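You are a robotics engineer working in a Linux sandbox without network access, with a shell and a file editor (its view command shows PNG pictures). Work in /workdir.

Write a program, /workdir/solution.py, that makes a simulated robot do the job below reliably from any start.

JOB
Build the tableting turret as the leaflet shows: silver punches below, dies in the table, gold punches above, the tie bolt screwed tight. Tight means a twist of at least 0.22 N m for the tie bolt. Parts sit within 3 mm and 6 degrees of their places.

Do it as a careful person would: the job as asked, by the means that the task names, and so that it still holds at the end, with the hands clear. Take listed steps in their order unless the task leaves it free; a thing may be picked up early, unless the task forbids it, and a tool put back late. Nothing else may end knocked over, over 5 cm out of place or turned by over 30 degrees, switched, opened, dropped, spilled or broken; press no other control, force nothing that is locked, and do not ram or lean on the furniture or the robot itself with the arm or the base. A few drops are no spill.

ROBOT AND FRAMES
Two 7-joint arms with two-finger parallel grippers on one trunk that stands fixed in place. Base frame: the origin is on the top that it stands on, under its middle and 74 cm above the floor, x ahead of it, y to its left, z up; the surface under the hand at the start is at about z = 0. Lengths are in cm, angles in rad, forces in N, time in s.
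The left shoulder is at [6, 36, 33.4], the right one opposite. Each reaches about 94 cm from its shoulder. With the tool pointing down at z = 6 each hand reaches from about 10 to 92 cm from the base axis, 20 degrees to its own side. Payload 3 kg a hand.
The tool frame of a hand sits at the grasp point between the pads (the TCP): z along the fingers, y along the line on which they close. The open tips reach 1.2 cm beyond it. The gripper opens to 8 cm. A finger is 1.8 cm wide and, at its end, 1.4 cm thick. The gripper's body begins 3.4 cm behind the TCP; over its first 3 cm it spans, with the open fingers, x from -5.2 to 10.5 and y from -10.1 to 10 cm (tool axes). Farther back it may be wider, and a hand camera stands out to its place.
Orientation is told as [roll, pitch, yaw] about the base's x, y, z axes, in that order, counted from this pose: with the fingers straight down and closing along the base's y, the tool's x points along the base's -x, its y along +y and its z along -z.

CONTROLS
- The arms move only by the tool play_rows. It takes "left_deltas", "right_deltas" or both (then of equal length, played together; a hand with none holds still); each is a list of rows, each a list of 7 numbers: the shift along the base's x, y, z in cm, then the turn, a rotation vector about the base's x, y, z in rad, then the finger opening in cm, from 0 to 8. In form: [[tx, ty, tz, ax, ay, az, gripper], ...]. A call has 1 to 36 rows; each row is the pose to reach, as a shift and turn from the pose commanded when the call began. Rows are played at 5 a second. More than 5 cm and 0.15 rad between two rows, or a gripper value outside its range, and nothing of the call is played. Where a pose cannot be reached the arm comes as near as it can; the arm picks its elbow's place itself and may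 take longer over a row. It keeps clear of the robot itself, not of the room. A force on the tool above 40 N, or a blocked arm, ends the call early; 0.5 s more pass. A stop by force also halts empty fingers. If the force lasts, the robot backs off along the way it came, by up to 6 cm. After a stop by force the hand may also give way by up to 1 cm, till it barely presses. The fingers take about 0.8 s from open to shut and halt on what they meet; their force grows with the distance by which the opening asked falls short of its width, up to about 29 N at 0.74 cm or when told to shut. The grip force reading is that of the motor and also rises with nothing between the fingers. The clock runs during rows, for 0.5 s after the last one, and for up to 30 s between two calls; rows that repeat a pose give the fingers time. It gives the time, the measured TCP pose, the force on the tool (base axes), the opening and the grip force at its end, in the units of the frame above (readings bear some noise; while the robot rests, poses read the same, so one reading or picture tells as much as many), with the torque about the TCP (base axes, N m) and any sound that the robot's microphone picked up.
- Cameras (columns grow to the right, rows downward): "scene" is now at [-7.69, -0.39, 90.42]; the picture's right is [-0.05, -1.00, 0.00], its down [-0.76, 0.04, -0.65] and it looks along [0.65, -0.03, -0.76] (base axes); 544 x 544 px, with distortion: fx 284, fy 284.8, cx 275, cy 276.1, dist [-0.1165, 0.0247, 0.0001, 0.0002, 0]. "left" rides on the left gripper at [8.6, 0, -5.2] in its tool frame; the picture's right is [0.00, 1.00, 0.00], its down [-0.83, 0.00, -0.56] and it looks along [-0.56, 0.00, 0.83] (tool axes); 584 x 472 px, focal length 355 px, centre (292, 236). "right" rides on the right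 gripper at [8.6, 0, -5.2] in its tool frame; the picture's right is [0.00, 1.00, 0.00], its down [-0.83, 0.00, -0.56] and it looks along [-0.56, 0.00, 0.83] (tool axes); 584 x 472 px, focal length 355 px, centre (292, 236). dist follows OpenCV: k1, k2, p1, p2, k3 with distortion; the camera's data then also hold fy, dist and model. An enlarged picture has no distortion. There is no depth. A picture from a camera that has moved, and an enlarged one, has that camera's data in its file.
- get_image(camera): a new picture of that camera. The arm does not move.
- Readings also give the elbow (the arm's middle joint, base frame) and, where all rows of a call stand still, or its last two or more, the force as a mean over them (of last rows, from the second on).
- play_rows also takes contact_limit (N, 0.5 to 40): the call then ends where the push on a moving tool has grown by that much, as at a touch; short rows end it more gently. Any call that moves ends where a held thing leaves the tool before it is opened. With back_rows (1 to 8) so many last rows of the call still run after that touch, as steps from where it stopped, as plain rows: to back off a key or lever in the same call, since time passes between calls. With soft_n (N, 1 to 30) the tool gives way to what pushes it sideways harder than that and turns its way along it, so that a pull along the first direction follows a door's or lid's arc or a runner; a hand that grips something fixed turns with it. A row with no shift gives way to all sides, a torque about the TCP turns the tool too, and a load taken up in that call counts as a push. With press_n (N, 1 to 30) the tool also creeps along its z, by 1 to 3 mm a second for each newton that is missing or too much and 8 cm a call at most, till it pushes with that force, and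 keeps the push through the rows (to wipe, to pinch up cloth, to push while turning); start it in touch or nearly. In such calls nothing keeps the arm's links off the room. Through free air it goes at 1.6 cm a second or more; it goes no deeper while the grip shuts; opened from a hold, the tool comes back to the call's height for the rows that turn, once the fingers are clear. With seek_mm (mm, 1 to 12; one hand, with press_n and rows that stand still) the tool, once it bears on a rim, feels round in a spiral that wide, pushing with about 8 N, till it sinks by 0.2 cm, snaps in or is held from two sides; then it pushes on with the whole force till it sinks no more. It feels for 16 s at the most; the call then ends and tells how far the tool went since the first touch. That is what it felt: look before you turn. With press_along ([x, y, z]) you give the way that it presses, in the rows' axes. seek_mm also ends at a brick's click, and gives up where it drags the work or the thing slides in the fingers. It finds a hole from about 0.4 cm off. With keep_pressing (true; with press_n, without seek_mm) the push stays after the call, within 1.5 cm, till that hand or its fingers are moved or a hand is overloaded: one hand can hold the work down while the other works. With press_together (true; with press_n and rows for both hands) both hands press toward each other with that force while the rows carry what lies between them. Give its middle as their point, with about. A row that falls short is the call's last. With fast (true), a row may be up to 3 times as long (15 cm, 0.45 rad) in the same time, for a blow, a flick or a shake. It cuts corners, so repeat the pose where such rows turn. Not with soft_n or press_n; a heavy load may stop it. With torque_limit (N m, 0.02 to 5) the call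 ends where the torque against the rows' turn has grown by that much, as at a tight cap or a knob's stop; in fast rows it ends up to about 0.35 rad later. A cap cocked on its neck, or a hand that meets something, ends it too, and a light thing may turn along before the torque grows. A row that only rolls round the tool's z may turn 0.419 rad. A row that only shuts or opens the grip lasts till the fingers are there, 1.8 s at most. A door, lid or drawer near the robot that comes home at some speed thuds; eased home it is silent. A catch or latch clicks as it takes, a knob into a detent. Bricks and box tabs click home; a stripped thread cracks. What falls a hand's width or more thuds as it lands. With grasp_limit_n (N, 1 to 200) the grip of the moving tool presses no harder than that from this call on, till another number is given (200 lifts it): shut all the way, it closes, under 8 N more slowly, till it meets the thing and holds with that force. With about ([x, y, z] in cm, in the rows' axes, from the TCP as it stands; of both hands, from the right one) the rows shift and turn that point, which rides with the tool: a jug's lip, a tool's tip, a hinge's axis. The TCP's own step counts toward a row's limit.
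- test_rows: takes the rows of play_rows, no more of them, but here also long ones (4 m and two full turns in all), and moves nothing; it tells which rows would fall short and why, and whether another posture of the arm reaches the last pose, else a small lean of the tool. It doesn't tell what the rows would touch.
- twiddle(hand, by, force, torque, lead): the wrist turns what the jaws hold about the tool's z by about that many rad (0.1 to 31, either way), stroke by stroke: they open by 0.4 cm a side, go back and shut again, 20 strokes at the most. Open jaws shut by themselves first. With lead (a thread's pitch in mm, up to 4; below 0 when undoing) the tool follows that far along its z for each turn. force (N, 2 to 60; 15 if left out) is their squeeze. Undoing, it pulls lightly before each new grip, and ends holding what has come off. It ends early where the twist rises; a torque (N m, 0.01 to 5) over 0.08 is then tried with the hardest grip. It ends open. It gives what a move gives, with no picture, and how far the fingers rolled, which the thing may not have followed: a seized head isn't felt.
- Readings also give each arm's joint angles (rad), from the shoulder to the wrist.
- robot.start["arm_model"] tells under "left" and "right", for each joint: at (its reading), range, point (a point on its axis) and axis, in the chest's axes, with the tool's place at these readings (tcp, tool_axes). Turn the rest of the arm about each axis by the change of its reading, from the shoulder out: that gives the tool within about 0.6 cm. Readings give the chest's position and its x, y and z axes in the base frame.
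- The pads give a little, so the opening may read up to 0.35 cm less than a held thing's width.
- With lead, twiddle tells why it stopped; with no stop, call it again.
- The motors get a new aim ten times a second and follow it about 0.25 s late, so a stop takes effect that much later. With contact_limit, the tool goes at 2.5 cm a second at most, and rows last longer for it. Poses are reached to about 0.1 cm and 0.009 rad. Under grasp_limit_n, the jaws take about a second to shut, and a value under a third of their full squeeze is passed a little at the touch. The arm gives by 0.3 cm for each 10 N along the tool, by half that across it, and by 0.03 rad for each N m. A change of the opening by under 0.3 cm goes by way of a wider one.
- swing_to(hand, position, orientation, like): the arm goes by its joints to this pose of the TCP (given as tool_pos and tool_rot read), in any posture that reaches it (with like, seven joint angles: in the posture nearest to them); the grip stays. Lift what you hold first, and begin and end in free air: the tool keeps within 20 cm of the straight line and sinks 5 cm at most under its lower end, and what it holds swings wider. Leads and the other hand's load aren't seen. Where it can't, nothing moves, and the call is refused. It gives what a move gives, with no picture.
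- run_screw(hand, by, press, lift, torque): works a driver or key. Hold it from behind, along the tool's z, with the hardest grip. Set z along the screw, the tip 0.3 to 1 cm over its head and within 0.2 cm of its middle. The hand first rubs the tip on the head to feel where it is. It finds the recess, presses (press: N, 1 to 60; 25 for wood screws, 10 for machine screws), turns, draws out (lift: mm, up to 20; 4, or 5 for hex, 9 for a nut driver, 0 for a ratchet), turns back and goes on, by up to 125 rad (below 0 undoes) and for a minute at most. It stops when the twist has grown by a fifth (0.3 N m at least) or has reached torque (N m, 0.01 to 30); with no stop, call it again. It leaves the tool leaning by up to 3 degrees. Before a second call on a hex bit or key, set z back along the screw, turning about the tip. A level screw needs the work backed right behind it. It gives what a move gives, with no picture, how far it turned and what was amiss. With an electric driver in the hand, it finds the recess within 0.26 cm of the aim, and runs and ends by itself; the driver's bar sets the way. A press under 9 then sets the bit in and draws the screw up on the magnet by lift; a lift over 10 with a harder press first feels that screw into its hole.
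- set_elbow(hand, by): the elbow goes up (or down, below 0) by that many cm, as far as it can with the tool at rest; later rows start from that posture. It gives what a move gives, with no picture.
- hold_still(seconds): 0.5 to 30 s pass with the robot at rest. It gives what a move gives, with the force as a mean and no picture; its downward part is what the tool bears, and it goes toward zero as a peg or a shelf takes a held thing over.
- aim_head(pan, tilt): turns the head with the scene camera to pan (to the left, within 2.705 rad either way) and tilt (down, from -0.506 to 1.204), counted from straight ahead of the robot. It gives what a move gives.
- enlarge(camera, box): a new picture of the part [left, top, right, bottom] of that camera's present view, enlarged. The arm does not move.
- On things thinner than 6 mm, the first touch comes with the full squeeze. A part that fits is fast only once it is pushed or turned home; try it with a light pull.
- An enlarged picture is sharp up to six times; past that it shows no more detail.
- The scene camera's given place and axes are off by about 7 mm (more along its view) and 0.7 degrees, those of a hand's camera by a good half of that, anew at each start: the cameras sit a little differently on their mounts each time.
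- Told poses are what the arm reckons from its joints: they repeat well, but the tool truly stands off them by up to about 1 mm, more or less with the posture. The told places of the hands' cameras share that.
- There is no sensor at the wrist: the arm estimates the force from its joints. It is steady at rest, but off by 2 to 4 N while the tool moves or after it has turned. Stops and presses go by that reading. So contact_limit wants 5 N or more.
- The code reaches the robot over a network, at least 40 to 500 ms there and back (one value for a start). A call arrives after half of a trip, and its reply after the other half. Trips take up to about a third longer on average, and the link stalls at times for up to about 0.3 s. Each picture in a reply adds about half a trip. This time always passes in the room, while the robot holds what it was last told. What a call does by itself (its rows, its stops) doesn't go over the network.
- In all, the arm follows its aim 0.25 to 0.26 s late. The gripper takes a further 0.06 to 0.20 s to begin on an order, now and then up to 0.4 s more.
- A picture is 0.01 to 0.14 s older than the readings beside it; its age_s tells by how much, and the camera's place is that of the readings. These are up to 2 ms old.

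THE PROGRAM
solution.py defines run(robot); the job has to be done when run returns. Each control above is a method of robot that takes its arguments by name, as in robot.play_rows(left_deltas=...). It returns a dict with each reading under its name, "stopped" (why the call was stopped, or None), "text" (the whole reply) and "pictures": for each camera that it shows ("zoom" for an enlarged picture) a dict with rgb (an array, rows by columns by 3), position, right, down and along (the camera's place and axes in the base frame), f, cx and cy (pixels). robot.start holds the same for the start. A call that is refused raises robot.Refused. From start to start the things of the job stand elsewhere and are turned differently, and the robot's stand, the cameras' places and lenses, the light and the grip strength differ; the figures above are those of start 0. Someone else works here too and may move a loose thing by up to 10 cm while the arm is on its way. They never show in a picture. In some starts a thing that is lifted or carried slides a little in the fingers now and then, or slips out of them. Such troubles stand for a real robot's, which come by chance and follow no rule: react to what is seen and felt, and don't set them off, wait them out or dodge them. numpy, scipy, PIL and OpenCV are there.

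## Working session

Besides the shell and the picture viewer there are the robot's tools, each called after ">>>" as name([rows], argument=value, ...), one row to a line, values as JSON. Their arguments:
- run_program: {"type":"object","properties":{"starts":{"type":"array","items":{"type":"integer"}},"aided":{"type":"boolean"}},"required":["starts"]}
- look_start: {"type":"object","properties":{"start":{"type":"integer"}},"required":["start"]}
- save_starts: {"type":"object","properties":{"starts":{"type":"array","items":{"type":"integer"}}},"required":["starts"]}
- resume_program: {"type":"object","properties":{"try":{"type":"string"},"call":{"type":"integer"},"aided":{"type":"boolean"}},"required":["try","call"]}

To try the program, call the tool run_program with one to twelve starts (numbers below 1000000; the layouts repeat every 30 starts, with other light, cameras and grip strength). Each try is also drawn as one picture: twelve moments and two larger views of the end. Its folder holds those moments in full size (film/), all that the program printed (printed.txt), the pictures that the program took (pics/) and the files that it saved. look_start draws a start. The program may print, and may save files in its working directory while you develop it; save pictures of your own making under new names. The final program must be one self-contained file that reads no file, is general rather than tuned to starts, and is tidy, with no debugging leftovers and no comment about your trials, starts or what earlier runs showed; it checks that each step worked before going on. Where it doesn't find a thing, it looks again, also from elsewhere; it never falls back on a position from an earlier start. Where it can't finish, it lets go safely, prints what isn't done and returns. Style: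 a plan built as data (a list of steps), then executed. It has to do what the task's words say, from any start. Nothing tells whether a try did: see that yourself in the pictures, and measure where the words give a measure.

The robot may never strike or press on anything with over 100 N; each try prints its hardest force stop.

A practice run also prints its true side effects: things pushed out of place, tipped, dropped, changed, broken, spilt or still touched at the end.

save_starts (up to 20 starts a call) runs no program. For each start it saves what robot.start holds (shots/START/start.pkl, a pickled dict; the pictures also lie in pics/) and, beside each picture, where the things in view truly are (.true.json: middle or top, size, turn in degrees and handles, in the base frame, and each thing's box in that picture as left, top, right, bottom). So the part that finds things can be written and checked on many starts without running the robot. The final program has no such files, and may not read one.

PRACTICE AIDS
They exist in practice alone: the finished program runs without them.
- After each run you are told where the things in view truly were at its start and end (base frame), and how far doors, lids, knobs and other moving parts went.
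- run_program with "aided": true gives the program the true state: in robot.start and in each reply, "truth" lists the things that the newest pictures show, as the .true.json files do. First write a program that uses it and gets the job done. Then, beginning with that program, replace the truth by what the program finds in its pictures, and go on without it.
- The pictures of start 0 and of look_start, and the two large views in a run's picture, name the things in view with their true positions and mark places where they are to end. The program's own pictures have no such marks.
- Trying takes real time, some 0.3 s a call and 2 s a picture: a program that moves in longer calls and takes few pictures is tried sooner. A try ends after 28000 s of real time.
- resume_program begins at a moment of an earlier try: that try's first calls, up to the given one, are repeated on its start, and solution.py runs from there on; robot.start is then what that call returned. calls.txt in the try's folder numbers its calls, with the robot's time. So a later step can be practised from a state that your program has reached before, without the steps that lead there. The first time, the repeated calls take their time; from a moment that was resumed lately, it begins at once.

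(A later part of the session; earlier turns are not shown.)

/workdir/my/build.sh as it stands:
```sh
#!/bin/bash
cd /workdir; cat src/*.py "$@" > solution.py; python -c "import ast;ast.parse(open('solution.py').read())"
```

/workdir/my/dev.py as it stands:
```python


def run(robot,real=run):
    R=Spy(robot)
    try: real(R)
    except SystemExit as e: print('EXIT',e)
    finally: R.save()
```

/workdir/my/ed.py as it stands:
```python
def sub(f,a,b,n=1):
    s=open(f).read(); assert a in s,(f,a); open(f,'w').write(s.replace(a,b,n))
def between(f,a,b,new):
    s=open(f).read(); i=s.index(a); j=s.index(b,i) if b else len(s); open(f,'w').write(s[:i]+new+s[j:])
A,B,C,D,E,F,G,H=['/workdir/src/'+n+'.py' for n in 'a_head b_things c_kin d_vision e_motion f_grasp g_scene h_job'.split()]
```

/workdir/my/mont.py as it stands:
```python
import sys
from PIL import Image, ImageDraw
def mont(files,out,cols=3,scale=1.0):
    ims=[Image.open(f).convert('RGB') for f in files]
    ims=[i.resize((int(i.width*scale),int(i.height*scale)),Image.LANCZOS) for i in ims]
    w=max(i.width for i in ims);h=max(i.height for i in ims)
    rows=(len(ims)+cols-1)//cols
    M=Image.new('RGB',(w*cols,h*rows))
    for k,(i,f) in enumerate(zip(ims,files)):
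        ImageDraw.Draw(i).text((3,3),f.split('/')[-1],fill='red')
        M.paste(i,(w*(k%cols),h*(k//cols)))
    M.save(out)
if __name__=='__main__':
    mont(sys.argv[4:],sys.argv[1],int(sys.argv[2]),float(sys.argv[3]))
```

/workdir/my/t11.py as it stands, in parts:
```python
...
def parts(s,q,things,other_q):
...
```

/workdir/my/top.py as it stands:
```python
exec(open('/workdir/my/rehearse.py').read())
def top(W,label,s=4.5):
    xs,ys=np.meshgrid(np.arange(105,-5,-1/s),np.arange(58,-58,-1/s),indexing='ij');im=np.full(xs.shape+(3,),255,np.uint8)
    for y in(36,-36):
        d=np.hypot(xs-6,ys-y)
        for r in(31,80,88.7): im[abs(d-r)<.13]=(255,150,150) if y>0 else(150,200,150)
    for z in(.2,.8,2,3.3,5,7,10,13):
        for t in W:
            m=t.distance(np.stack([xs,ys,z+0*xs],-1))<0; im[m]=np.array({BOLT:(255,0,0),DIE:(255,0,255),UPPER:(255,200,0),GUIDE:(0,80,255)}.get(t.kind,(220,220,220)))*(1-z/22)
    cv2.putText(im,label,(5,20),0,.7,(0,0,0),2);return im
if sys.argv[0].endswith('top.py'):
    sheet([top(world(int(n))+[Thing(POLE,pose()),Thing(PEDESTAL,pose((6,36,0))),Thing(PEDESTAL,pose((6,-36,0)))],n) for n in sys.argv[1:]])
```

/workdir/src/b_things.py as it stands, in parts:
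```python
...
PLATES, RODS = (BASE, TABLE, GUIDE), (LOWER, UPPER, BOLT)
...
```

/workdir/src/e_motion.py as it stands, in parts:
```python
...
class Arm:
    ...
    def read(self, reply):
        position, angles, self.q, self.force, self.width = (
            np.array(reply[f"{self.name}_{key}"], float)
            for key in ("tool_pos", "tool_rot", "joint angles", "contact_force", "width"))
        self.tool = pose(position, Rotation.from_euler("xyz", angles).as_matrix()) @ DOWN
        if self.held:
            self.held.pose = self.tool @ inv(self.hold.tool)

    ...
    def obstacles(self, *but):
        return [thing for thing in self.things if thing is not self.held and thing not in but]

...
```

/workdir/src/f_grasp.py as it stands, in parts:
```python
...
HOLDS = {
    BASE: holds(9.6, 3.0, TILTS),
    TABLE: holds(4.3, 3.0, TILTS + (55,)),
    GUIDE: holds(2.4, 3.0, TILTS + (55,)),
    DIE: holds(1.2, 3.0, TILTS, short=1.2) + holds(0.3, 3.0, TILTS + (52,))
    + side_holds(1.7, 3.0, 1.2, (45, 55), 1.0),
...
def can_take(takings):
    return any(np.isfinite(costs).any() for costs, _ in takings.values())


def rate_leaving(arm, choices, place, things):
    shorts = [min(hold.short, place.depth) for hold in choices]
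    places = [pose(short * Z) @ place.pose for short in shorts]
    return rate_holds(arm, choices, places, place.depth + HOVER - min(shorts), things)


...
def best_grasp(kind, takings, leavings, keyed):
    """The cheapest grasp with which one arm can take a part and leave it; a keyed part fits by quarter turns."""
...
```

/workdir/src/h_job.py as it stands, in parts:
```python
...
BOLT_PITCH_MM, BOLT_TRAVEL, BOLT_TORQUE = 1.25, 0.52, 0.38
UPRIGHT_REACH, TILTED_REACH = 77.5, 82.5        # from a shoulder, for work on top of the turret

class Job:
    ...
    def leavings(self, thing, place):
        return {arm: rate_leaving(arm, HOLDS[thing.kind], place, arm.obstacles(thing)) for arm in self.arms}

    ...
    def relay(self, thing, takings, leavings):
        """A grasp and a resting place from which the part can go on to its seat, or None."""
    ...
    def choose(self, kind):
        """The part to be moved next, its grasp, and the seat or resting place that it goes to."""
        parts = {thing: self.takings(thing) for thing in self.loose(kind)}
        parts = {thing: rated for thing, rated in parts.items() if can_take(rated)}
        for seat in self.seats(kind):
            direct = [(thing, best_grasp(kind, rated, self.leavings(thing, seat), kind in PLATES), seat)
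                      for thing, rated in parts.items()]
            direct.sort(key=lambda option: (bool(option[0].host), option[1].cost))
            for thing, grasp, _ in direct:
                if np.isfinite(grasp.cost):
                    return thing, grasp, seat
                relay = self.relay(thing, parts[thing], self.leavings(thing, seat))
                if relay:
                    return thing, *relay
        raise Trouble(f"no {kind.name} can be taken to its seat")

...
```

>>> run_program(starts=[3,4,6,8,10,11,28], aided=true)

```text
start 3: the program ran to its end; ended at 83 s after 40 calls; force stops 0; side effects: none; picture: runs/018_start3/film.png
truly, at the start (base frame, cm): turret base middle [85.9, -1.0, 6.6], turned 84.0 degrees; die table middle [75.5, -18.6, 3.9], turned 111.0 degrees; punch guide middle [80.8, 20.4, 2.2], turned -91.0 degrees; lower punch middle [55.0, -28.8, 7.5], turned 80.0 degrees; ring die middle [81.3, -37.9, 1.5], turned 148.0 degrees; upper punch middle [65.1, 4.2, 7.5], turned 83.0 degrees; lower punch middle [56.0, -23.3, 7.5], turned 80.0 degrees; ring die middle [78.0, -32.0, 1.5], turned 105.0 degrees; upper punch middle [65.8, 9.7, 7.5], turned 83.0 degrees; lower punch middle [56.9, -17.9, 7.5], turned 80.0 degrees; ring die middle [65.3, -47.6, 1.1], turned 50.0 degrees; upper punch middle [66.4, 15.1, 7.5], turned 83.0 degrees; lower punch middle [57.9, -12.5, 7.5], turned 80.0 degrees; ring die middle [59.0, -35.9, 1.1], turned 103.0 degrees; upper punch middle [67.1, 20.6, 7.5], turned 83.0 degrees; tie bolt middle [58.2, 18.3, 1.2], turned -2.0 degrees
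truly, at the end (base frame, cm): turret base middle [85.9, -1.0, 6.6], turned 84.0 degrees; die table middle [75.5, -18.6, 3.9], turned 111.0 degrees; punch guide middle [80.8, 20.4, 2.2], turned -91.0 degrees; lower punch middle [55.0, -28.8, 7.5], turned 80.0 degrees; ring die middle [81.3, -37.9, 1.5], turned 148.0 degrees; upper punch middle [65.1, 4.2, 7.5], turned 83.0 degrees; lower punch middle [56.0, -23.3, 7.5], turned 80.0 degrees; ring die middle [78.0, -32.0, 1.5], turned 105.0 degrees; upper punch middle [65.8, 9.7, 7.5], turned 83.0 degrees; lower punch middle [56.9, -17.9, 7.5], turned 80.0 degrees; ring die middle [65.3, -47.6, 1.1], turned 50.0 degrees; upper punch middle [66.4, 15.1, 7.5], turned 83.0 degrees; lower punch middle [57.9, -12.5, 7.5], turned 80.0 degrees; ring die middle [59.0, -35.9, 1.1], turned 103.0 degrees; upper punch middle [67.1, 20.6, 7.5], turned 83.0 degrees; tie bolt middle [58.2, 18.3, 1.2], turned -2.0 degrees
True 16 [(np.float64(0.27), 'upper punch'), (np.float64(0.3), 'ring die')] 40 83.0 [([48.5, -2.8], 90, 0.86)]

start 4: the program ran to its end; ended at 88 s after 40 calls; force stops 0; side effects: none; picture: runs/018_start4/film.png
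truly, at the start (base frame, cm): turret base middle [74.5, -3.0, 6.6], turned 90.0 degrees; die table middle [89.9, -5.3, 3.9], turned 88.0 degrees; punch guide middle [86.2, 12.1, 2.2], turned -3.0 degrees; lower punch middle [60.7, -32.6, 7.5], turned 89.0 degrees; ring die middle [93.2, -27.1, 1.1], turned -177.0 degrees; upper punch middle [60.8, 4.2, 7.5], turned 87.0 degrees; lower punch middle [60.8, -27.1, 7.5], turned 89.0 degrees; ring die middle [81.3, -15.0, 1.1], turned 111.0 degrees; upper punch middle [61.1, 9.7, 7.5], turned 87.0 degrees; lower punch middle [61.0, -21.6, 7.5], turned 89.0 degrees; ring die middle [92.4, -21.4, 1.1], turned 175.0 degrees; upper punch middle [61.4, 15.2, 7.5], turned 87.0 degrees; lower punch middle [61.1, -16.2, 7.5], turned 89.0 degrees; ring die middle [69.8, -38.7, 1.5], turned -58.0 degrees; upper punch middle [61.7, 20.7, 7.5], turned 87.0 degrees; tie bolt middle [52.4, 15.6, 1.2], turned 32.0 degrees
truly, at the end (base frame, cm): turret base middle [74.5, -3.0, 6.6], turned 90.0 degrees; die table middle [89.9, -5.3, 3.9], turned 88.0 degrees; punch guide middle [86.2, 12.1, 2.2], turned -3.0 degrees; lower punch middle [60.7, -32.6, 7.5], turned 89.0 degrees; ring die middle [93.2, -27.1, 1.1], turned -177.0 degrees; upper punch middle [60.8, 4.2, 7.5], turned 87.0 degrees; lower punch middle [60.8, -27.1, 7.5], turned 89.0 degrees; ring die middle [81.3, -15.0, 1.1], turned 111.0 degrees; upper punch middle [61.1, 9.7, 7.5], turned 87.0 degrees; lower punch middle [61.0, -21.6, 7.5], turned 89.0 degrees; ring die middle [92.4, -21.4, 1.1], turned 175.0 degrees; upper punch middle [61.4, 15.2, 7.5], turned 87.0 degrees; lower punch middle [61.1, -16.2, 7.5], turned 89.0 degrees; ring die middle [69.8, -38.7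, 1.5], turned -58.0 degrees; upper punch middle [61.7, 20.7, 7.5], turned 87.0 degrees; tie bolt middle [52.4, 15.6, 1.2], turned 32.0 degrees
True 16 [(np.float64(0.14), 'upper punch'), (np.float64(0.16), 'tie bolt')] 40 88.1 [([50.6, -0.9], 90, 0.86)]

start 6: the program ran to its end; ended at 94 s after 40 calls; force stops 0; side effects: none; picture: runs/018_start6/film.png
truly, at the start (base frame, cm): turret base middle [75.6, -2.5, 6.6], turned 95.0 degrees; die table middle [73.3, -18.8, 3.9], turned 94.0 degrees; punch guide middle [71.5, 26.3, 2.2], turned 77.0 degrees; lower punch middle [56.3, -28.9, 7.5], turned 79.0 degrees; ring die middle [75.3, -35.9, 1.5], turned 158.0 degrees; upper punch middle [55.9, -2.8, 7.5], turned 80.0 degrees; lower punch middle [57.4, -23.5, 7.5], turned 79.0 degrees; ring die middle [44.5, -34.1, 1.1], turned -41.0 degrees; upper punch middle [56.9, 2.6, 7.5], turned 80.0 degrees; lower punch middle [58.5, -18.1, 7.5], turned 79.0 degrees; ring die middle [83.5, -20.4, 1.1], turned -13.0 degrees; upper punch middle [57.9, 8.0, 7.5], turned 80.0 degrees; lower punch middle [59.5, -12.7, 7.5], turned 79.0 degrees; ring die middle [73.8, -47.2, 1.1], turned 160.0 degrees; upper punch middle [58.9, 13.4, 7.5], turned 80.0 degrees; tie bolt middle [51.7, 29.8, 1.2], turned 151.0 degrees
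truly, at the end (base frame, cm): turret base middle [75.6, -2.5, 6.6], turned 95.0 degrees; die table middle [73.3, -18.8, 3.9], turned 94.0 degrees; punch guide middle [71.5, 26.3, 2.2], turned 77.0 degrees; lower punch middle [56.3, -28.9, 7.5], turned 79.0 degrees; ring die middle [75.3, -35.9, 1.5], turned 158.0 degrees; upper punch middle [55.9, -2.8, 7.5], turned 80.0 degrees; lower punch middle [57.4, -23.5, 7.5], turned 79.0 degrees; ring die middle [44.5, -34.1, 1.1], turned -41.0 degrees; upper punch middle [56.9, 2.6, 7.5], turned 80.0 degrees; lower punch middle [58.5, -18.1, 7.5], turned 79.0 degrees; ring die middle [83.5, -20.4, 1.1], turned -13.0 degrees; upper punch middle [57.9, 8.0, 7.5], turned 80.0 degrees; lower punch middle [59.5, -12.7, 7.5], turned 79.0 degrees; ring die middle [73.8, -47.2, 1.1], turned 160.0 degrees; upper punch middle [58.9, 13.4, 7.5], turned 80.0 degrees; tie bolt middle [51.7, 29.8, 1.2], turned 151.0 degrees
True 16 [(np.float64(0.09), 'die table'), (np.float64(0.09), 'ring die')] 40 93.9 [([50.1, -4.0], 91, 0.95)]

start 8: the program ran to its end; ended at 83 s after 40 calls; force stops 0; side effects: none; picture: runs/018_start8/film.png
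truly, at the start (base frame, cm): turret base middle [75.6, -0.3, 6.6], turned 82.0 degrees; die table middle [75.0, -19.5, 3.9], turned 102.0 degrees; punch guide middle [86.1, 21.8, 2.2], turned -64.0 degrees; lower punch middle [61.6, -35.2, 7.5], turned 89.0 degrees; ring die middle [49.4, -30.0, 1.1], turned 154.0 degrees; upper punch middle [61.0, 3.0, 7.5], turned 90.0 degrees; lower punch middle [61.7, -29.7, 7.5], turned 89.0 degrees; ring die middle [53.5, -13.2, 1.1], turned -114.0 degrees; upper punch middle [61.0, 8.5, 7.5], turned 90.0 degrees; lower punch middle [61.8, -24.2, 7.5], turned 89.0 degrees; ring die middle [72.5, -46.7, 1.1], turned 81.0 degrees; upper punch middle [61.0, 14.0, 7.5], turned 90.0 degrees; lower punch middle [61.9, -18.7, 7.5], turned 89.0 degrees; ring die middle [87.1, -14.1, 1.1], turned -150.0 degrees; upper punch middle [61.0, 19.5, 7.5], turned 90.0 degrees; tie bolt middle [54.3, -1.6, 1.2], turned -174.0 degrees
truly, at the end (base frame, cm): turret base middle [75.6, -0.3, 6.6], turned 82.0 degrees; die table middle [75.0, -19.5, 3.9], turned 102.0 degrees; punch guide middle [86.1, 21.8, 2.2], turned -64.0 degrees; lower punch middle [61.6, -35.2, 7.5], turned 89.0 degrees; ring die middle [49.4, -30.0, 1.1], turned 154.0 degrees; upper punch middle [61.0, 3.0, 7.5], turned 90.0 degrees; lower punch middle [61.7, -29.7, 7.5], turned 89.0 degrees; ring die middle [53.5, -13.2, 1.1], turned -114.0 degrees; upper punch middle [61.0, 8.5, 7.5], turned 90.0 degrees; lower punch middle [61.8, -24.2, 7.5], turned 89.0 degrees; ring die middle [72.5, -46.7, 1.1], turned 81.0 degrees; upper punch middle [61.0, 14.0, 7.5], turned 90.0 degrees; lower punch middle [61.9, -18.7, 7.5], turned 89.0 degrees; ring die middle [87.1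, -14.1, 1.1], turned -150.0 degrees; upper punch middle [61.0, 19.5, 7.5], turned 90.0 degrees; tie bolt middle [54.3, -1.6, 1.2], turned -174.0 degrees
True 16 [(np.float64(0.15), 'upper punch'), (np.float64(0.22), 'punch guide')] 40 82.5 [([48.8, -3.2], 90, 0.98)]

start 10: the program ran to its end; ended at 105 s after 44 calls; force stops 0; side effects: none; picture: runs/018_start10/film.png
truly, at the start (base frame, cm): turret base middle [24.8, -7.4, 6.6], turned -92.0 degrees; die table middle [28.8, 9.6, 3.9], turned -74.0 degrees; punch guide middle [22.6, -28.9, 2.2], turned -164.0 degrees; lower punch middle [44.1, 22.7, 7.5], turned -90.0 degrees; ring die middle [8.4, 9.8, 1.1], turned -11.0 degrees; upper punch middle [38.5, -16.7, 7.5], turned -92.0 degrees; lower punch middle [44.2, 17.2, 7.5], turned -90.0 degrees; ring die middle [36.1, 32.0, 1.1], turned 115.0 degrees; upper punch middle [38.3, -22.2, 7.5], turned -92.0 degrees; lower punch middle [44.2, 11.7, 7.5], turned -90.0 degrees; ring die middle [15.2, 3.7, 1.1], turned -6.0 degrees; upper punch middle [38.1, -27.7, 7.5], turned -92.0 degrees; lower punch middle [44.2, 6.2, 7.5], turned -90.0 degrees; ring die middle [27.4, 28.2, 1.5], turned 146.0 degrees; upper punch middle [37.9, -33.2, 7.5], turned -92.0 degrees; tie bolt middle [45.9, -29.9, 1.2], turned 175.0 degrees
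truly, at the end (base frame, cm): turret base middle [24.8, -7.4, 6.6], turned -92.0 degrees; die table middle [28.8, 9.6, 3.9], turned -74.0 degrees; punch guide middle [22.6, -28.9, 2.2], turned -164.0 degrees; lower punch middle [44.1, 22.7, 7.5], turned -90.0 degrees; ring die middle [8.4, 9.8, 1.1], turned -11.0 degrees; upper punch middle [38.5, -16.7, 7.5], turned -92.0 degrees; lower punch middle [44.2, 17.2, 7.5], turned -90.0 degrees; ring die middle [36.1, 32.0, 1.1], turned 115.0 degrees; upper punch middle [38.3, -22.2, 7.5], turned -92.0 degrees; lower punch middle [44.2, 11.7, 7.5], turned -90.0 degrees; ring die middle [15.2, 3.7, 1.1], turned -6.0 degrees; upper punch middle [38.1, -27.7, 7.5], turned -92.0 degrees; lower punch middle [44.2, 6.2, 7.5], turned -90.0 degrees; ring die middle [27.4, 28.2, 1.5], turned 146.0 degrees; upper punch middle [37.9, -33.2, 7.5], turned -92.0 degrees; tie bolt middle [45.9, -29.9, 1.2], turned 175.0 degrees
True 16 [(np.float64(0.16), 'upper punch'), (np.float64(0.17), 'tie bolt')] 44 104.4 [([50.3, -3.3], -91, 0.97)]

start 11: the program ran to its end; ended at 83 s after 40 calls; force stops 0; side effects: none; picture: runs/018_start11/film.png
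truly, at the start (base frame, cm): turret base middle [81.9, 5.0, 6.6], turned -86.0 degrees; die table middle [72.6, -14.7, 3.9], turned -95.0 degrees; punch guide middle [84.7, 24.6, 2.2], turned -70.0 degrees; lower punch middle [57.9, -28.8, 7.5], turned 101.0 degrees; ring die middle [58.4, -37.3, 1.1], turned 71.0 degrees; upper punch middle [61.4, 5.9, 7.5], turned 87.0 degrees; lower punch middle [56.9, -23.4, 7.5], turned 101.0 degrees; ring die middle [69.5, -24.9, 1.1], turned 153.0 degrees; upper punch middle [61.7, 11.4, 7.5], turned 87.0 degrees; lower punch middle [55.8, -18.0, 7.5], turned 101.0 degrees; ring die middle [63.6, -49.1, 1.1], turned -102.0 degrees; upper punch middle [62.0, 16.8, 7.5], turned 87.0 degrees; lower punch middle [54.8, -12.6, 7.5], turned 101.0 degrees; ring die middle [88.3, -6.4, 1.1], turned -90.0 degrees; upper punch middle [62.3, 22.3, 7.5], turned 87.0 degrees; tie bolt middle [49.7, 27.4, 1.2], turned 154.0 degrees
truly, at the end (base frame, cm): turret base middle [81.9, 5.0, 6.6], turned -86.0 degrees; die table middle [72.6, -14.7, 3.9], turned -95.0 degrees; punch guide middle [84.7, 24.6, 2.2], turned -70.0 degrees; lower punch middle [57.9, -28.8, 7.5], turned 101.0 degrees; ring die middle [58.4, -37.3, 1.1], turned 71.0 degrees; upper punch middle [61.4, 5.9, 7.5], turned 87.0 degrees; lower punch middle [56.9, -23.4, 7.5], turned 101.0 degrees; ring die middle [69.5, -24.9, 1.1], turned 153.0 degrees; upper punch middle [61.7, 11.4, 7.5], turned 87.0 degrees; lower punch middle [55.8, -18.0, 7.5], turned 101.0 degrees; ring die middle [63.6, -49.1, 1.1], turned -102.0 degrees; upper punch middle [62.0, 16.8, 7.5], turned 87.0 degrees; lower punch middle [54.8, -12.6, 7.5], turned 101.0 degrees; ring die middle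 [88.3, -6.4, 1.1], turned -90.0 degrees; upper punch middle [62.3, 22.3, 7.5], turned 87.0 degrees; tie bolt middle [49.7, 27.4, 1.2], turned 154.0 degrees
True 16 [(np.float64(0.15), 'upper punch'), (np.float64(0.17), 'upper punch')] 40 82.4 [([48.9, -3.0], 90, 0.97)]

start 28: the program ran to its end; ended at 85 s after 40 calls; force stops 0; side effects: none; picture: runs/018_start28/film.png
truly, at the start (base frame, cm): turret base middle [78.6, 2.4, 6.6], turned -93.0 degrees; die table middle [82.7, -19.1, 3.9], turned -91.0 degrees; punch guide middle [80.0, 20.4, 2.2], turned -144.0 degrees; lower punch middle [61.5, -32.4, 7.5], turned 89.0 degrees; ring die middle [71.8, -10.0, 1.1], turned 62.0 degrees; upper punch middle [64.5, 0.1, 7.5], turned 110.0 degrees; lower punch middle [61.6, -26.9, 7.5], turned 89.0 degrees; ring die middle [51.6, -29.1, 1.1], turned 64.0 degrees; upper punch middle [62.7, 5.3, 7.5], turned 110.0 degrees; lower punch middle [61.7, -21.4, 7.5], turned 89.0 degrees; ring die middle [85.7, -34.2, 1.1], turned -164.0 degrees; upper punch middle [60.8, 10.5, 7.5], turned 110.0 degrees; lower punch middle [61.8, -15.9, 7.5], turned 89.0 degrees; ring die middle [56.4, -7.8, 1.1], turned -175.0 degrees; upper punch middle [58.9, 15.6, 7.5], turned 110.0 degrees; tie bolt middle [60.2, 22.0, 6.8], turned 79.0 degrees
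truly, at the end (base frame, cm): turret base middle [78.6, 2.4, 6.6], turned -93.0 degrees; die table middle [82.7, -19.1, 3.9], turned -91.0 degrees; punch guide middle [80.0, 20.4, 2.2], turned -144.0 degrees; lower punch middle [61.5, -32.4, 7.5], turned 89.0 degrees; ring die middle [71.8, -10.0, 1.1], turned 62.0 degrees; upper punch middle [64.5, 0.1, 7.5], turned 110.0 degrees; lower punch middle [61.6, -26.9, 7.5], turned 89.0 degrees; ring die middle [51.6, -29.1, 1.1], turned 64.0 degrees; upper punch middle [62.7, 5.3, 7.5], turned 110.0 degrees; lower punch middle [61.7, -21.4, 7.5], turned 89.0 degrees; ring die middle [85.7, -34.2, 1.1], turned -164.0 degrees; upper punch middle [60.8, 10.5, 7.5], turned 110.0 degrees; lower punch middle [61.8, -15.9, 7.5], turned 89.0 degrees; ring die middle [56.4, -7.8, 1.1], turned -175.0 degrees; upper punch middle [58.9, 15.6, 7.5], turned 110.0 degrees; tie bolt middle [60.2, 22.0, 6.8], turned 79.0 degrees
True 16 [(np.float64(0.15), 'upper punch'), (np.float64(0.16), 'turret base')] 40 84.9 [([50.2, 0.9], 89, 0.93)]
```

```bash
cd /workdir; cat /tmp/r1.txt /tmp/r2.txt | grep -v '^fit\|^Not done' | cut -c1-240 | grep -A1 -E '^== (18|2[0-9])'; ps aux | grep -c 'rehearse.py'; grep -il bolt runs/*/printed.txt | head -20; grep -h -i -A6 'bolt' runs/01[0-6]*/printed.txt | cut -c1-200 | head -50
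```

```text
== 18 MOCK: row out of reach right [76.88712376  0.6806968  23.82      ]
    111 calls 70 s tbL0(0.8) lpL0(0.5) lpL15(0.8) lpR0(0.9) lpR0(0.6) dtR0(0.3) rdR0(2.0) rdR0(2.6) rdR30(1.9)
== 20 bring the turret base within reach: there is no room for the turret base within reach
bring the turret base within reach: there is no room for the turret base within reach
--
== 22 The turret is built.
    206 calls 140 s tbR15(1.3) lpR0(0.8) lpR0(0.8) lpR0(0.7) lpR0(0.6) dtR0(0.2) rdR0(1.0) rdR0(1.2) rdR0(1.2) rdR45(3.2) pgR15(1.0) tbL75(1.5) upR15(1.1) upR15(1.1) upR0(0.5) upR0(0.5)
== 24 fit ring die 3 of 4: there is no free way for the right arm
The turret is built.
3
runs/014_start1/printed.txt
runs/015_start1/printed.txt
runs/016_start1/printed.txt
runs/017_start0/printed.txt
runs/017_start10/printed.txt
runs/017_start13/printed.txt
runs/017_start2/printed.txt
runs/017_start24/printed.txt
runs/018_start10/printed.txt
runs/018_start4/printed.txt
tie bolt
Traceback (most recent call last):
  File "solution.py", line 965, in run
    install(bolt,pose(12.59*Z),guide,11.25,3)
    ~~~~~~~^^^^^^^^^^^^^^^^^^^^^^^^^^^^^^^^^^
  File "solution.py", line 923, in install
    cost,a,h,j,q=best; print('  ',a.name,round(cost,2),HOLDS[k].index(h),j)
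    ^^^^^^^^^^^^
ValueError: not enough values to unpack (expected 5, got 1)
--
tie bolt
Traceback (most recent call last):
  File "solution.py", line 940, in run
    install(bolt,pose(12.59*Z),guide,11.25,3)
    ~~~~~~~^^^^^^^^^^^^^^^^^^^^^^^^^^^^^^^^^^
  File "solution.py", line 906, in install
    cost,a,h,j,q=best; print('  ',a.name,round(cost,2),HOLDS[k].index(h),j)
    ^^^^^^^^^^^^
ValueError: not enough values to unpack (expected 5, got 1)
--
tie bolt
   right 1.26 0 12
   seen 0.94 [31.48, -40.95, 1.2] 20.4 ([31.5, -40.8, 1.2], 117.0, 83, [-2.2, 4.5])
   10 136.2 near [37.36, -38.77, 4.37] err [0.0, 0.02, -0.04] [0.001, -0.004, -0.0] F [0.9, -1.6, 1.2] w 4.88 0.0
   11 138.0 at [37.02, -38.89, 1.89] err [0.03, 0.0, 0.02] [-0.001, -0.004, -0.0] F [0.4, 2.1, -0.5] w 4.88 0.0
   12 139.9 shut [37.02, -38.89, 1.89] err [0.02, 0.0, 0.03] [-0.001, -0.004, -0.0] F [1.0, 2.5, -0.5] w 3.51 25.7
   off [0.01, -0.0, 0.02]
```

```bash
cd /workdir; ls runs/018_start28/pics | grep png | head -30; python my/mont.py my/m.png 3 0.9 $(ls runs/018_start28/pics/*.png | grep -v /000_ | sed -n '1,2p;10,13p')
```

```text
000_left.png
000_right.png
000_scene.png
006_left.png
009_left.png
013_left.png
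019_right.png
023_right.png
025_right.png
028_right.png
030_right.png
032_right.png
035_right.png
039_left.png
041_left.png
044_left.png
046_left.png
048_left.png
051_left.png
```

View /workdir/my/m.png

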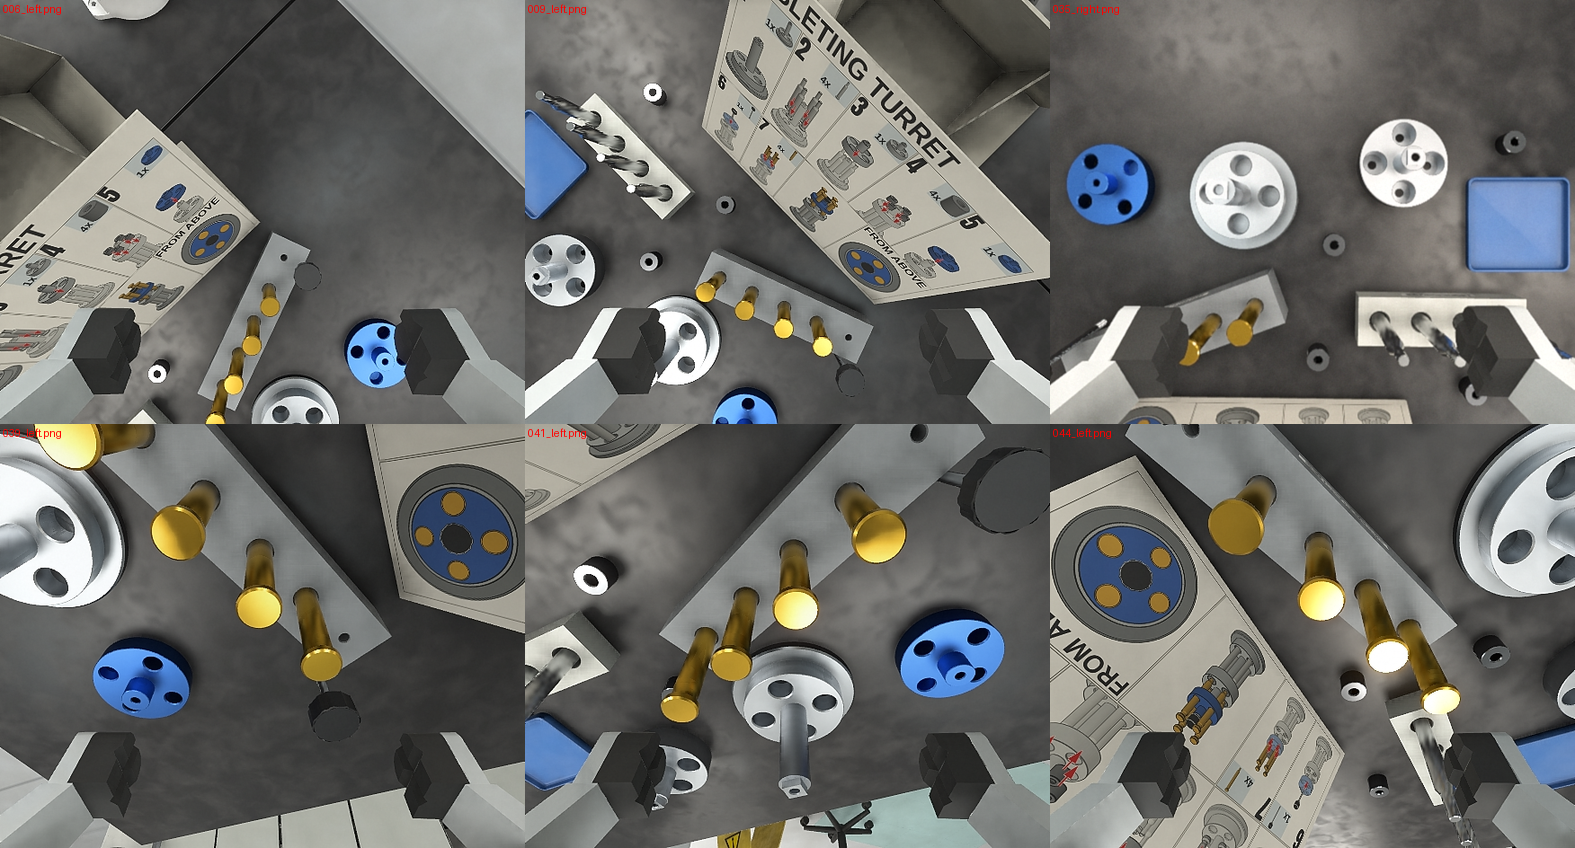

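```bash
cd /workdir; export OMP_NUM_THREADS=1 OPENBLAS_NUM_THREADS=1; cat /tmp/r2.txt | cut -c1-200 | tail -n 4;  tail -n 6 /tmp/r1.txt | cut -c1-200; tail -n 3 /tmp/reh21.txt; pkill -f rehearse.py; grep -A22 '^tie bolt' runs/016_start1/printed.txt | cut -c1-170 | tail -n 16; python my/top.py 14 18 20 21 29 27
```

```text
    227 calls 123 s lpL0(0.8) lpL15(1.1) lpL15(1.0) lpL15(1.2) dtL30(1.2) rdL0(1.0) rdL0(1.7) rdL15(2.2) rdR15(4.0) pgL15(1.7) tbR105(4.5) tbR75(2.2) upL0(0.5) upL0(0.7) upL0(0.9) upL15(1.4)
== 19 fit ring die 4 of 4: there is no free way for the left arm
The turret is built.
    229 calls 84 s lpR0(0.7) lpR0(0.6) lpR0(0.5) lpR0(0.7) dtR15(0.9) rdR15(1.6) rdL15(1.8) rdR30(2.3) rdL45(4.6) rdR15(2.6) pgL0(1.5) tbR45(2.0) upR0(0.7) upR0(1.1) upL0(1.3) upL0(1.2)
fit ring die 3 of 4: there is no free way for the right arm
fit ring die 3 of 4: there is no free way for the right arm
fit ring die 3 of 4: there is no free way for the right arm
fit ring die 3 of 4: there is no free way for the right arm
The turret is built.
    213 calls 460 s lpR0(0.8) lpR0(0.8) lpR0(0.7) lpR15(1.0) dtR0(0.6) rdR15(1.7) rdL30(2.2) rdR30(2.9) rdR30(2.6) rdR30(3.0) rdR30(3.4) rdR30(4.1) rdR15(3.3) rdL30(8.1) pgL0(1.2) tbL90(2.9) upR0(0.5)
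[109 218s cpu1429] STEP fit ring die 4 of 4
[109 218s cpu1464] TROUBLE no ring die can be taken to its seat
[109 218s cpu1464] STEP fit ring die 4 of 4
   13 141.2 lift [37.02, -38.89, 4.89] err [-0.03, 0.02, 0.02] [-0.001, -0.004, -0.0] F [1.1, 1.9, -4.8] w 3.51 25.9
   put 0.1 19
   18 152.0 hover [25.51, 2.91, 40.64] err [0.02, 0.0, -0.04] [0.001, -0.004, 0.001] F [-2.7, 6.9, -3.7] w 3.51 25.9
   anchor 0.0 [0.0, 0.0, 0.0] [25.51, 2.91, 21.64] -90.7 ([25.4, 3.0, 21.6], -90.0, 0, [19.4, 23.8])
   held 0.82 [0.16, 0.02, 0.02] [-0.001, -0.004, -0.0] [25.55, 2.92, 34.65] -165.6 ([25.6, 2.9, 34.7], -32.0, 0, [27.8, 41.6])
   20 154.0 entry [25.51, 2.91, 37.14] err [0.01, -0.01, -0.01] [0.002, -0.004, -0.0] F [-1.8, 4.2, -1.4] w 3.51 25.8
   21 155.9 in [25.51, 2.91, 25.39] err [-0.02, 0.02, 10.57] [0.004, -0.003, 0.002] F [-1.9, 1.1, 0.3] w 3.51 25.9
   22 161.5 down [25.51, 2.91, 25.39] err [-0.02, 0.03, 1.19] [0.002, -0.004, 0.002] F [0.6, 1.1, -0.9] w 3.51 25.6
   23 162.8 open [25.51, 2.91, 25.39] err [-0.02, 0.03, 1.19] [0.002, -0.004, 0.002] F [0.4, 0.6, -0.5] w 4.92 0.1
   24 164.4 back [32.06, 4.58, 28.4] err [-0.03, -0.03, -0.03] [0.002, -0.005, 0.003] F [-0.5, 0.1, 0.2] w 4.92 0.1
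   RESULT [25.51, 2.91, 19.44] ([25.5, 3.0, 19.9], -32.0, 0, [13.0, 26.7]) ([25.5, 3.0, 6.6], -90.0, 0, [0.0, 13.1])
([25.5, 3.0, 19.9], -32.0, 0, [13.0, 26.7])
   29 172.7 knob [25.51, 2.91, 26.2] err [-0.01, 0.02, -0.01] [-0.004, 0.004, -0.0] F [-3.0, 0.1, 2.1] w 4.92 0.0
      # 30 240.5 twiddle None ['fingers rolled: 18.85', 'strokes: 7']
   30 240.5 twiddled [25.51, 2.91, 26.2] err [-0.03, 0.04, -0.53] [0.013, -0.008, 3.128] F [-5.8, 5.1, -2.4] w 5.48 0.2
([25.5, 3.0, 19.5], -32.0, 0, [12.6, 26.3]) ([25.5, 3.0, 6.6], -90.0, 0, [0.0, 13.1])
```

View /workdir/my/m.png

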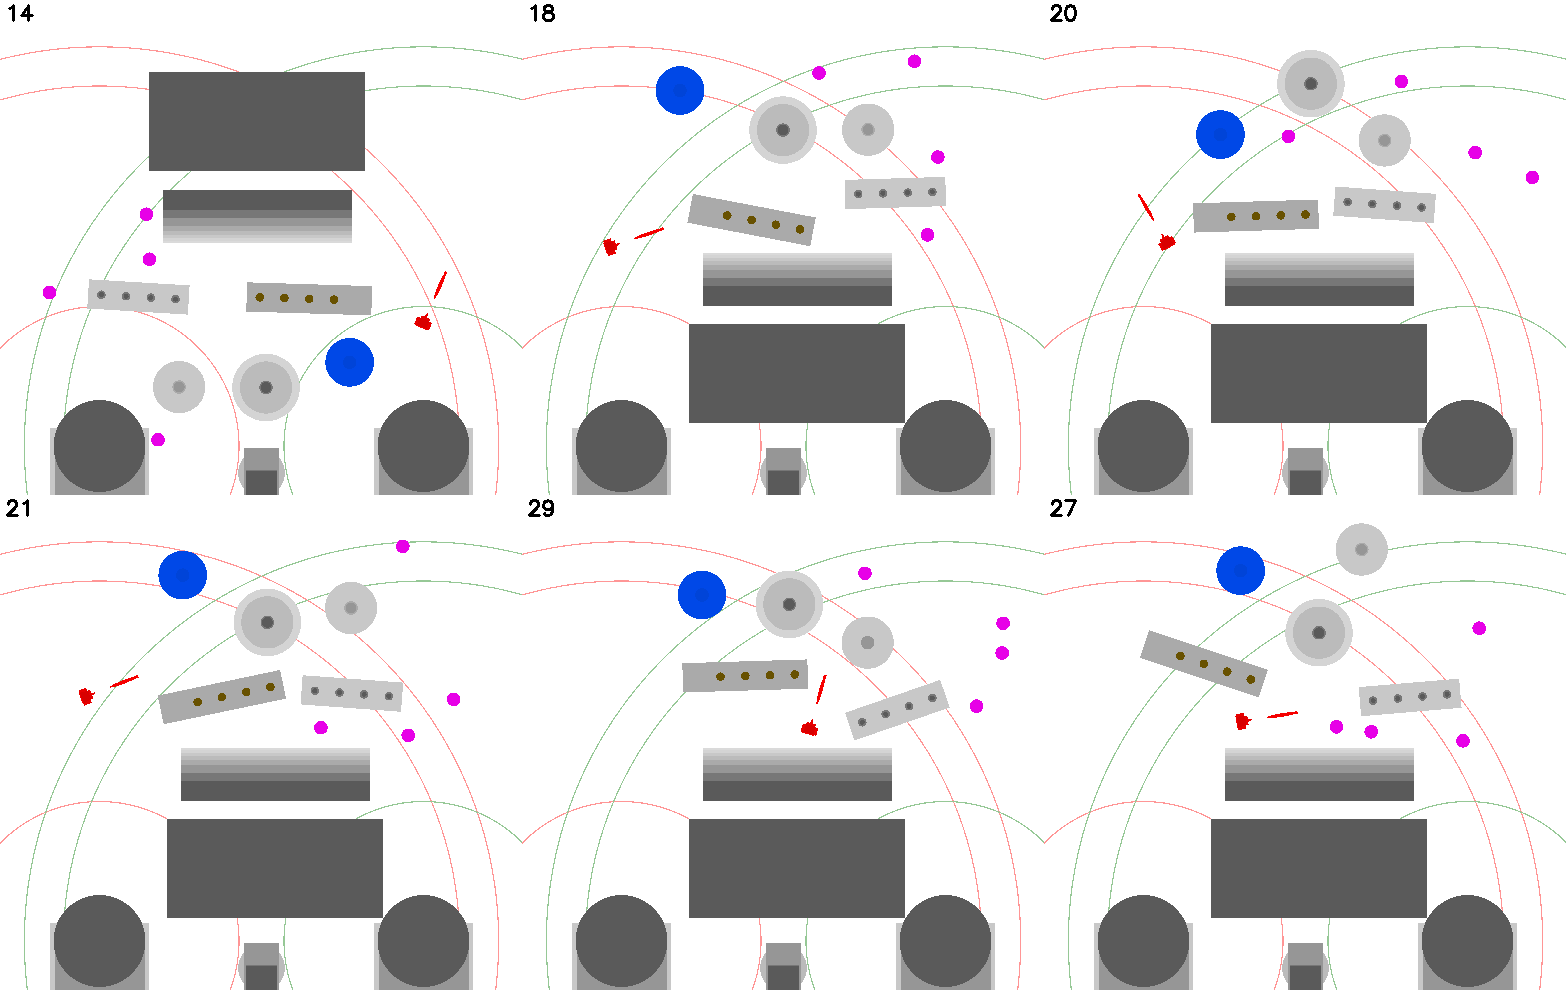

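```bash
cd /workdir; python - <<'EOF'
exec(open('my/ed.py').read())
sub(H,"UPRIGHT_REACH, TILTED_REACH = 77.5, 82.5","UPRIGHT_REACH, TILTED_REACH = 76.0, 82.5")
between(H,"            direct = [(thing, best_grasp","            direct.sort","""            leavings = {arm: rate_leaving(arm, HOLDS[kind], seat, arm.obstacles(*parts)) for arm in self.arms}
            direct = [(thing, best_grasp(kind, rated, leavings, kind in PLATES), seat)
                      for thing, rated in parts.items() if can_take(leavings)]
""")
sub(H,"self.relay(thing, parts[thing], self.leavings(thing, seat))","self.relay(thing, parts[thing], leavings)")
EOF
my/build.sh my/spy.py my/dev.py
```

```text
(no output)
```

>>> run_program(starts=[9,2,13,7], aided=true)

```text
start 9: the program ran to its end; ended at 129 s after 49 calls; force stops 0; side effects: none; picture: runs/019_start9/film.png
truly, at the start (base frame, cm): turret base middle [82.5, -1.5, 6.6], turned -18.0 degrees; die table middle [75.5, -19.5, 3.9], turned 99.0 degrees; punch guide middle [78.8, 23.2, 2.2], turned 110.0 degrees; lower punch middle [54.6, -25.6, 7.5], turned 66.0 degrees; ring die middle [54.9, -35.4, 1.1], turned 27.0 degrees; upper punch middle [58.1, -1.7, 7.5], turned 86.0 degrees; lower punch middle [56.8, -20.6, 7.5], turned 66.0 degrees; ring die middle [77.3, -37.8, 1.5], turned 64.0 degrees; upper punch middle [58.6, 3.8, 7.5], turned 86.0 degrees; lower punch middle [59.1, -15.6, 7.5], turned 66.0 degrees; ring die middle [60.6, -41.0, 1.1], turned 72.0 degrees; upper punch middle [59.0, 9.2, 7.5], turned 86.0 degrees; lower punch middle [61.4, -10.6, 7.5], turned 66.0 degrees; ring die middle [88.0, -25.6, 1.1], turned 24.0 degrees; upper punch middle [59.4, 14.7, 7.5], turned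 86.0 degrees; tie bolt middle [68.1, 40.1, 1.2], turned 77.0 degrees
truly, at the end (base frame, cm): turret base middle [82.4, -1.5, 6.6], turned -24.0 degrees; die table middle [75.5, -19.5, 3.9], turned 99.0 degrees; punch guide middle [78.8, 23.2, 2.2], turned 110.0 degrees; lower punch middle [54.6, -25.6, 7.5], turned 66.0 degrees; ring die middle [54.9, -35.4, 1.1], turned 27.0 degrees; upper punch middle [58.1, -1.7, 7.5], turned 86.0 degrees; lower punch middle [56.8, -20.6, 7.5], turned 66.0 degrees; ring die middle [77.3, -37.8, 1.5], turned 64.0 degrees; upper punch middle [58.6, 3.8, 7.5], turned 86.0 degrees; lower punch middle [59.1, -15.6, 7.5], turned 66.0 degrees; ring die middle [60.6, -41.0, 1.1], turned 72.0 degrees; upper punch middle [59.0, 9.2, 7.5], turned 86.0 degrees; lower punch middle [61.4, -10.6, 7.5], turned 66.0 degrees; ring die middle [88.0, -25.6, 1.1], turned 24.0 degrees; upper punch middle [59.4, 14.7, 7.5], turned 86.0 degrees; grey punch block middle [59.0, 9.2, 2.7], turned 86.0 degrees
bring the turret base within reach: the turret base did not come up
EXIT lost turret base

start 2: the program ran to its end; ended at 648 s after 287 calls; force stops 0; side effects: none; picture: runs/019_start2/film.png
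truly, at the start (base frame, cm): turret base middle [77.4, -1.1, 6.6], turned 99.0 degrees; die table middle [75.5, -18.6, 3.9], turned 105.0 degrees; punch guide middle [86.2, 23.6, 2.2], turned 95.0 degrees; lower punch middle [60.2, -31.2, 7.5], turned 82.0 degrees; ring die middle [88.6, -13.1, 1.1], turned -167.0 degrees; upper punch middle [60.9, -3.5, 7.5], turned 88.0 degrees; lower punch middle [61.0, -25.8, 7.5], turned 82.0 degrees; ring die middle [86.7, -36.1, 1.1], turned -91.0 degrees; upper punch middle [61.1, 2.0, 7.5], turned 88.0 degrees; lower punch middle [61.8, -20.3, 7.5], turned 82.0 degrees; ring die middle [73.9, -36.6, 1.5], turned -60.0 degrees; upper punch middle [61.3, 7.5, 7.5], turned 88.0 degrees; lower punch middle [62.5, -14.9, 7.5], turned 82.0 degrees; ring die middle [51.3, -37.1, 1.1], turned -132.0 degrees; upper punch middle [61.5, 13.0, 7.5], turned 88.0 degrees; tie bolt middle [59.0, 33.4, 1.2], turned -2.0 degrees
truly, at the end (base frame, cm): turret base middle [72.3, -3.6, 6.6], turned 101.0 degrees; die table middle [72.3, -3.7, 16.3], turned 102.0 degrees; punch guide middle [72.3, -3.6, 21.6], turned 12.0 degrees; lower punch middle [68.5, -4.4, 7.9], turned 83.0 degrees; ring die middle [68.6, -4.4, 14.3], turned -172.0 degrees; upper punch middle [60.9, -3.5, 7.5], turned 88.0 degrees; lower punch middle [73.0, -7.3, 7.9], turned 72.0 degrees; ring die middle [71.6, 0.1, 14.3], turned -140.0 degrees; upper punch middle [71.6, 0.0, 22.0], turned -111.0 degrees; lower punch middle [71.6, 0.1, 7.9], turned 132.0 degrees; upper punch middle [76.0, -2.8, 21.2], turned -176.0 degrees; upper punch middle [73.1, -7.3, 21.2], turned 46.0 degrees; tie bolt middle [72.3, -3.6, 19.3], turned 2.0 degrees; grey punch block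 middle [61.3, 7.5, 2.7], turned 88.0 degrees; turret leaflet middle [41.7, -7.4, 13.3], turned 89.0 degrees; white punch block middle [61.4, -23.0, 1.5], turned 82.0 degrees
fit upper punch 3 of 4: the upper punch did not come to rest at its place
EXIT lost upper punch

start 13: the program ran to its end; ended at 716 s after 301 calls; force stops 0; side effects: none; picture: runs/019_start13/film.png
truly, at the start (base frame, cm): turret base middle [26.0, -2.9, 6.6], turned -95.0 degrees; die table middle [25.0, 14.5, 3.9], turned -78.0 degrees; punch guide middle [19.3, -23.5, 2.2], turned 117.0 degrees; lower punch middle [43.6, 25.4, 7.5], turned -90.0 degrees; ring die middle [11.1, -3.0, 1.1], turned -158.0 degrees; upper punch middle [45.3, 1.1, 7.5], turned -94.0 degrees; lower punch middle [43.6, 19.9, 7.5], turned -90.0 degrees; ring die middle [12.2, 15.1, 1.1], turned 137.0 degrees; upper punch middle [44.9, -4.4, 7.5], turned -94.0 degrees; lower punch middle [43.6, 14.4, 7.5], turned -90.0 degrees; ring die middle [14.0, 23.0, 1.1], turned 12.0 degrees; upper punch middle [44.5, -9.8, 7.5], turned -94.0 degrees; lower punch middle [43.5, 8.9, 7.5], turned -90.0 degrees; ring die middle [39.9, 38.2, 1.1], turned 122.0 degrees; upper punch middle [44.1, -15.3, 7.5], turned -94.0 degrees; tie bolt middle [40.0, -32.9, 1.2], turned -174.0 degrees
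truly, at the end (base frame, cm): turret base middle [26.0, -2.9, 6.6], turned -95.0 degrees; die table middle [26.1, -2.9, 16.3], turned -95.0 degrees; punch guide middle [26.1, -2.9, 21.6], turned 84.0 degrees; lower punch middle [22.3, -2.5, 7.9], turned -172.0 degrees; ring die middle [25.7, -6.7, 14.3], turned -44.0 degrees; upper punch middle [25.7, -6.7, 21.2], turned -83.0 degrees; upper punch middle [22.2, -2.5, 21.2], turned -37.0 degrees; ring die middle [22.2, -2.6, 14.3], turned -173.0 degrees; upper punch middle [29.8, -3.3, 21.2], turned -19.0 degrees; lower punch middle [29.8, -3.2, 7.9], turned -152.0 degrees; ring die middle [29.8, -3.2, 14.3], turned 85.0 degrees; upper punch middle [26.4, 0.9, 21.2], turned -112.0 degrees; tie bolt middle [26.0, -2.9, 19.3], turned 146.0 degrees
The turret is built.

start 7: the program ran to its end; ended at 760 s after 306 calls; force stops 0; side effects: none; picture: runs/019_start7/film.png
truly, at the start (base frame, cm): turret base middle [76.3, -0.1, 6.6], turned 10.0 degrees; die table middle [78.8, -19.7, 3.9], turned 93.0 degrees; punch guide middle [78.1, 25.5, 2.2], turned 118.0 degrees; lower punch middle [62.4, -31.6, 7.5], turned 96.0 degrees; ring die middle [87.6, -33.0, 1.1], turned 10.0 degrees; upper punch middle [61.1, -1.8, 7.5], turned 108.0 degrees; lower punch middle [61.8, -26.1, 7.5], turned 96.0 degrees; ring die middle [85.0, -48.3, 1.1], turned 41.0 degrees; upper punch middle [59.4, 3.4, 7.5], turned 108.0 degrees; lower punch middle [61.2, -20.6, 7.5], turned 96.0 degrees; ring die middle [56.4, -8.7, 1.1], turned 87.0 degrees; upper punch middle [57.7, 8.7, 7.5], turned 108.0 degrees; lower punch middle [60.6, -15.2, 7.5], turned 96.0 degrees; ring die middle [60.0, -40.4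, 1.1], turned 166.0 degrees; upper punch middle [55.9, 13.9, 7.5], turned 108.0 degrees; tie bolt middle [55.7, 36.4, 1.2], turned 45.0 degrees
truly, at the end (base frame, cm): turret base middle [72.3, 2.9, 6.6], turned 10.0 degrees; die table middle [72.3, 2.8, 16.3], turned 101.0 degrees; punch guide middle [72.3, 2.8, 21.6], turned 102.0 degrees; lower punch middle [68.5, 2.2, 7.9], turned 99.0 degrees; upper punch middle [71.5, 6.6, 21.2], turned 39.0 degrees; lower punch middle [73.0, -0.9, 7.9], turned 70.0 degrees; ring die middle [68.6, 2.1, 14.3], turned 78.0 degrees; upper punch middle [73.0, -0.9, 21.2], turned 74.0 degrees; lower punch middle [71.6, 6.6, 7.9], turned 146.0 degrees; upper punch middle [76.0, 3.6, 21.2], turned -7.0 degrees; upper punch middle [68.6, 2.1, 21.2], turned 75.0 degrees; tie bolt middle [72.3, 2.9, 19.3], turned -78.0 degrees
The turret is built.
```

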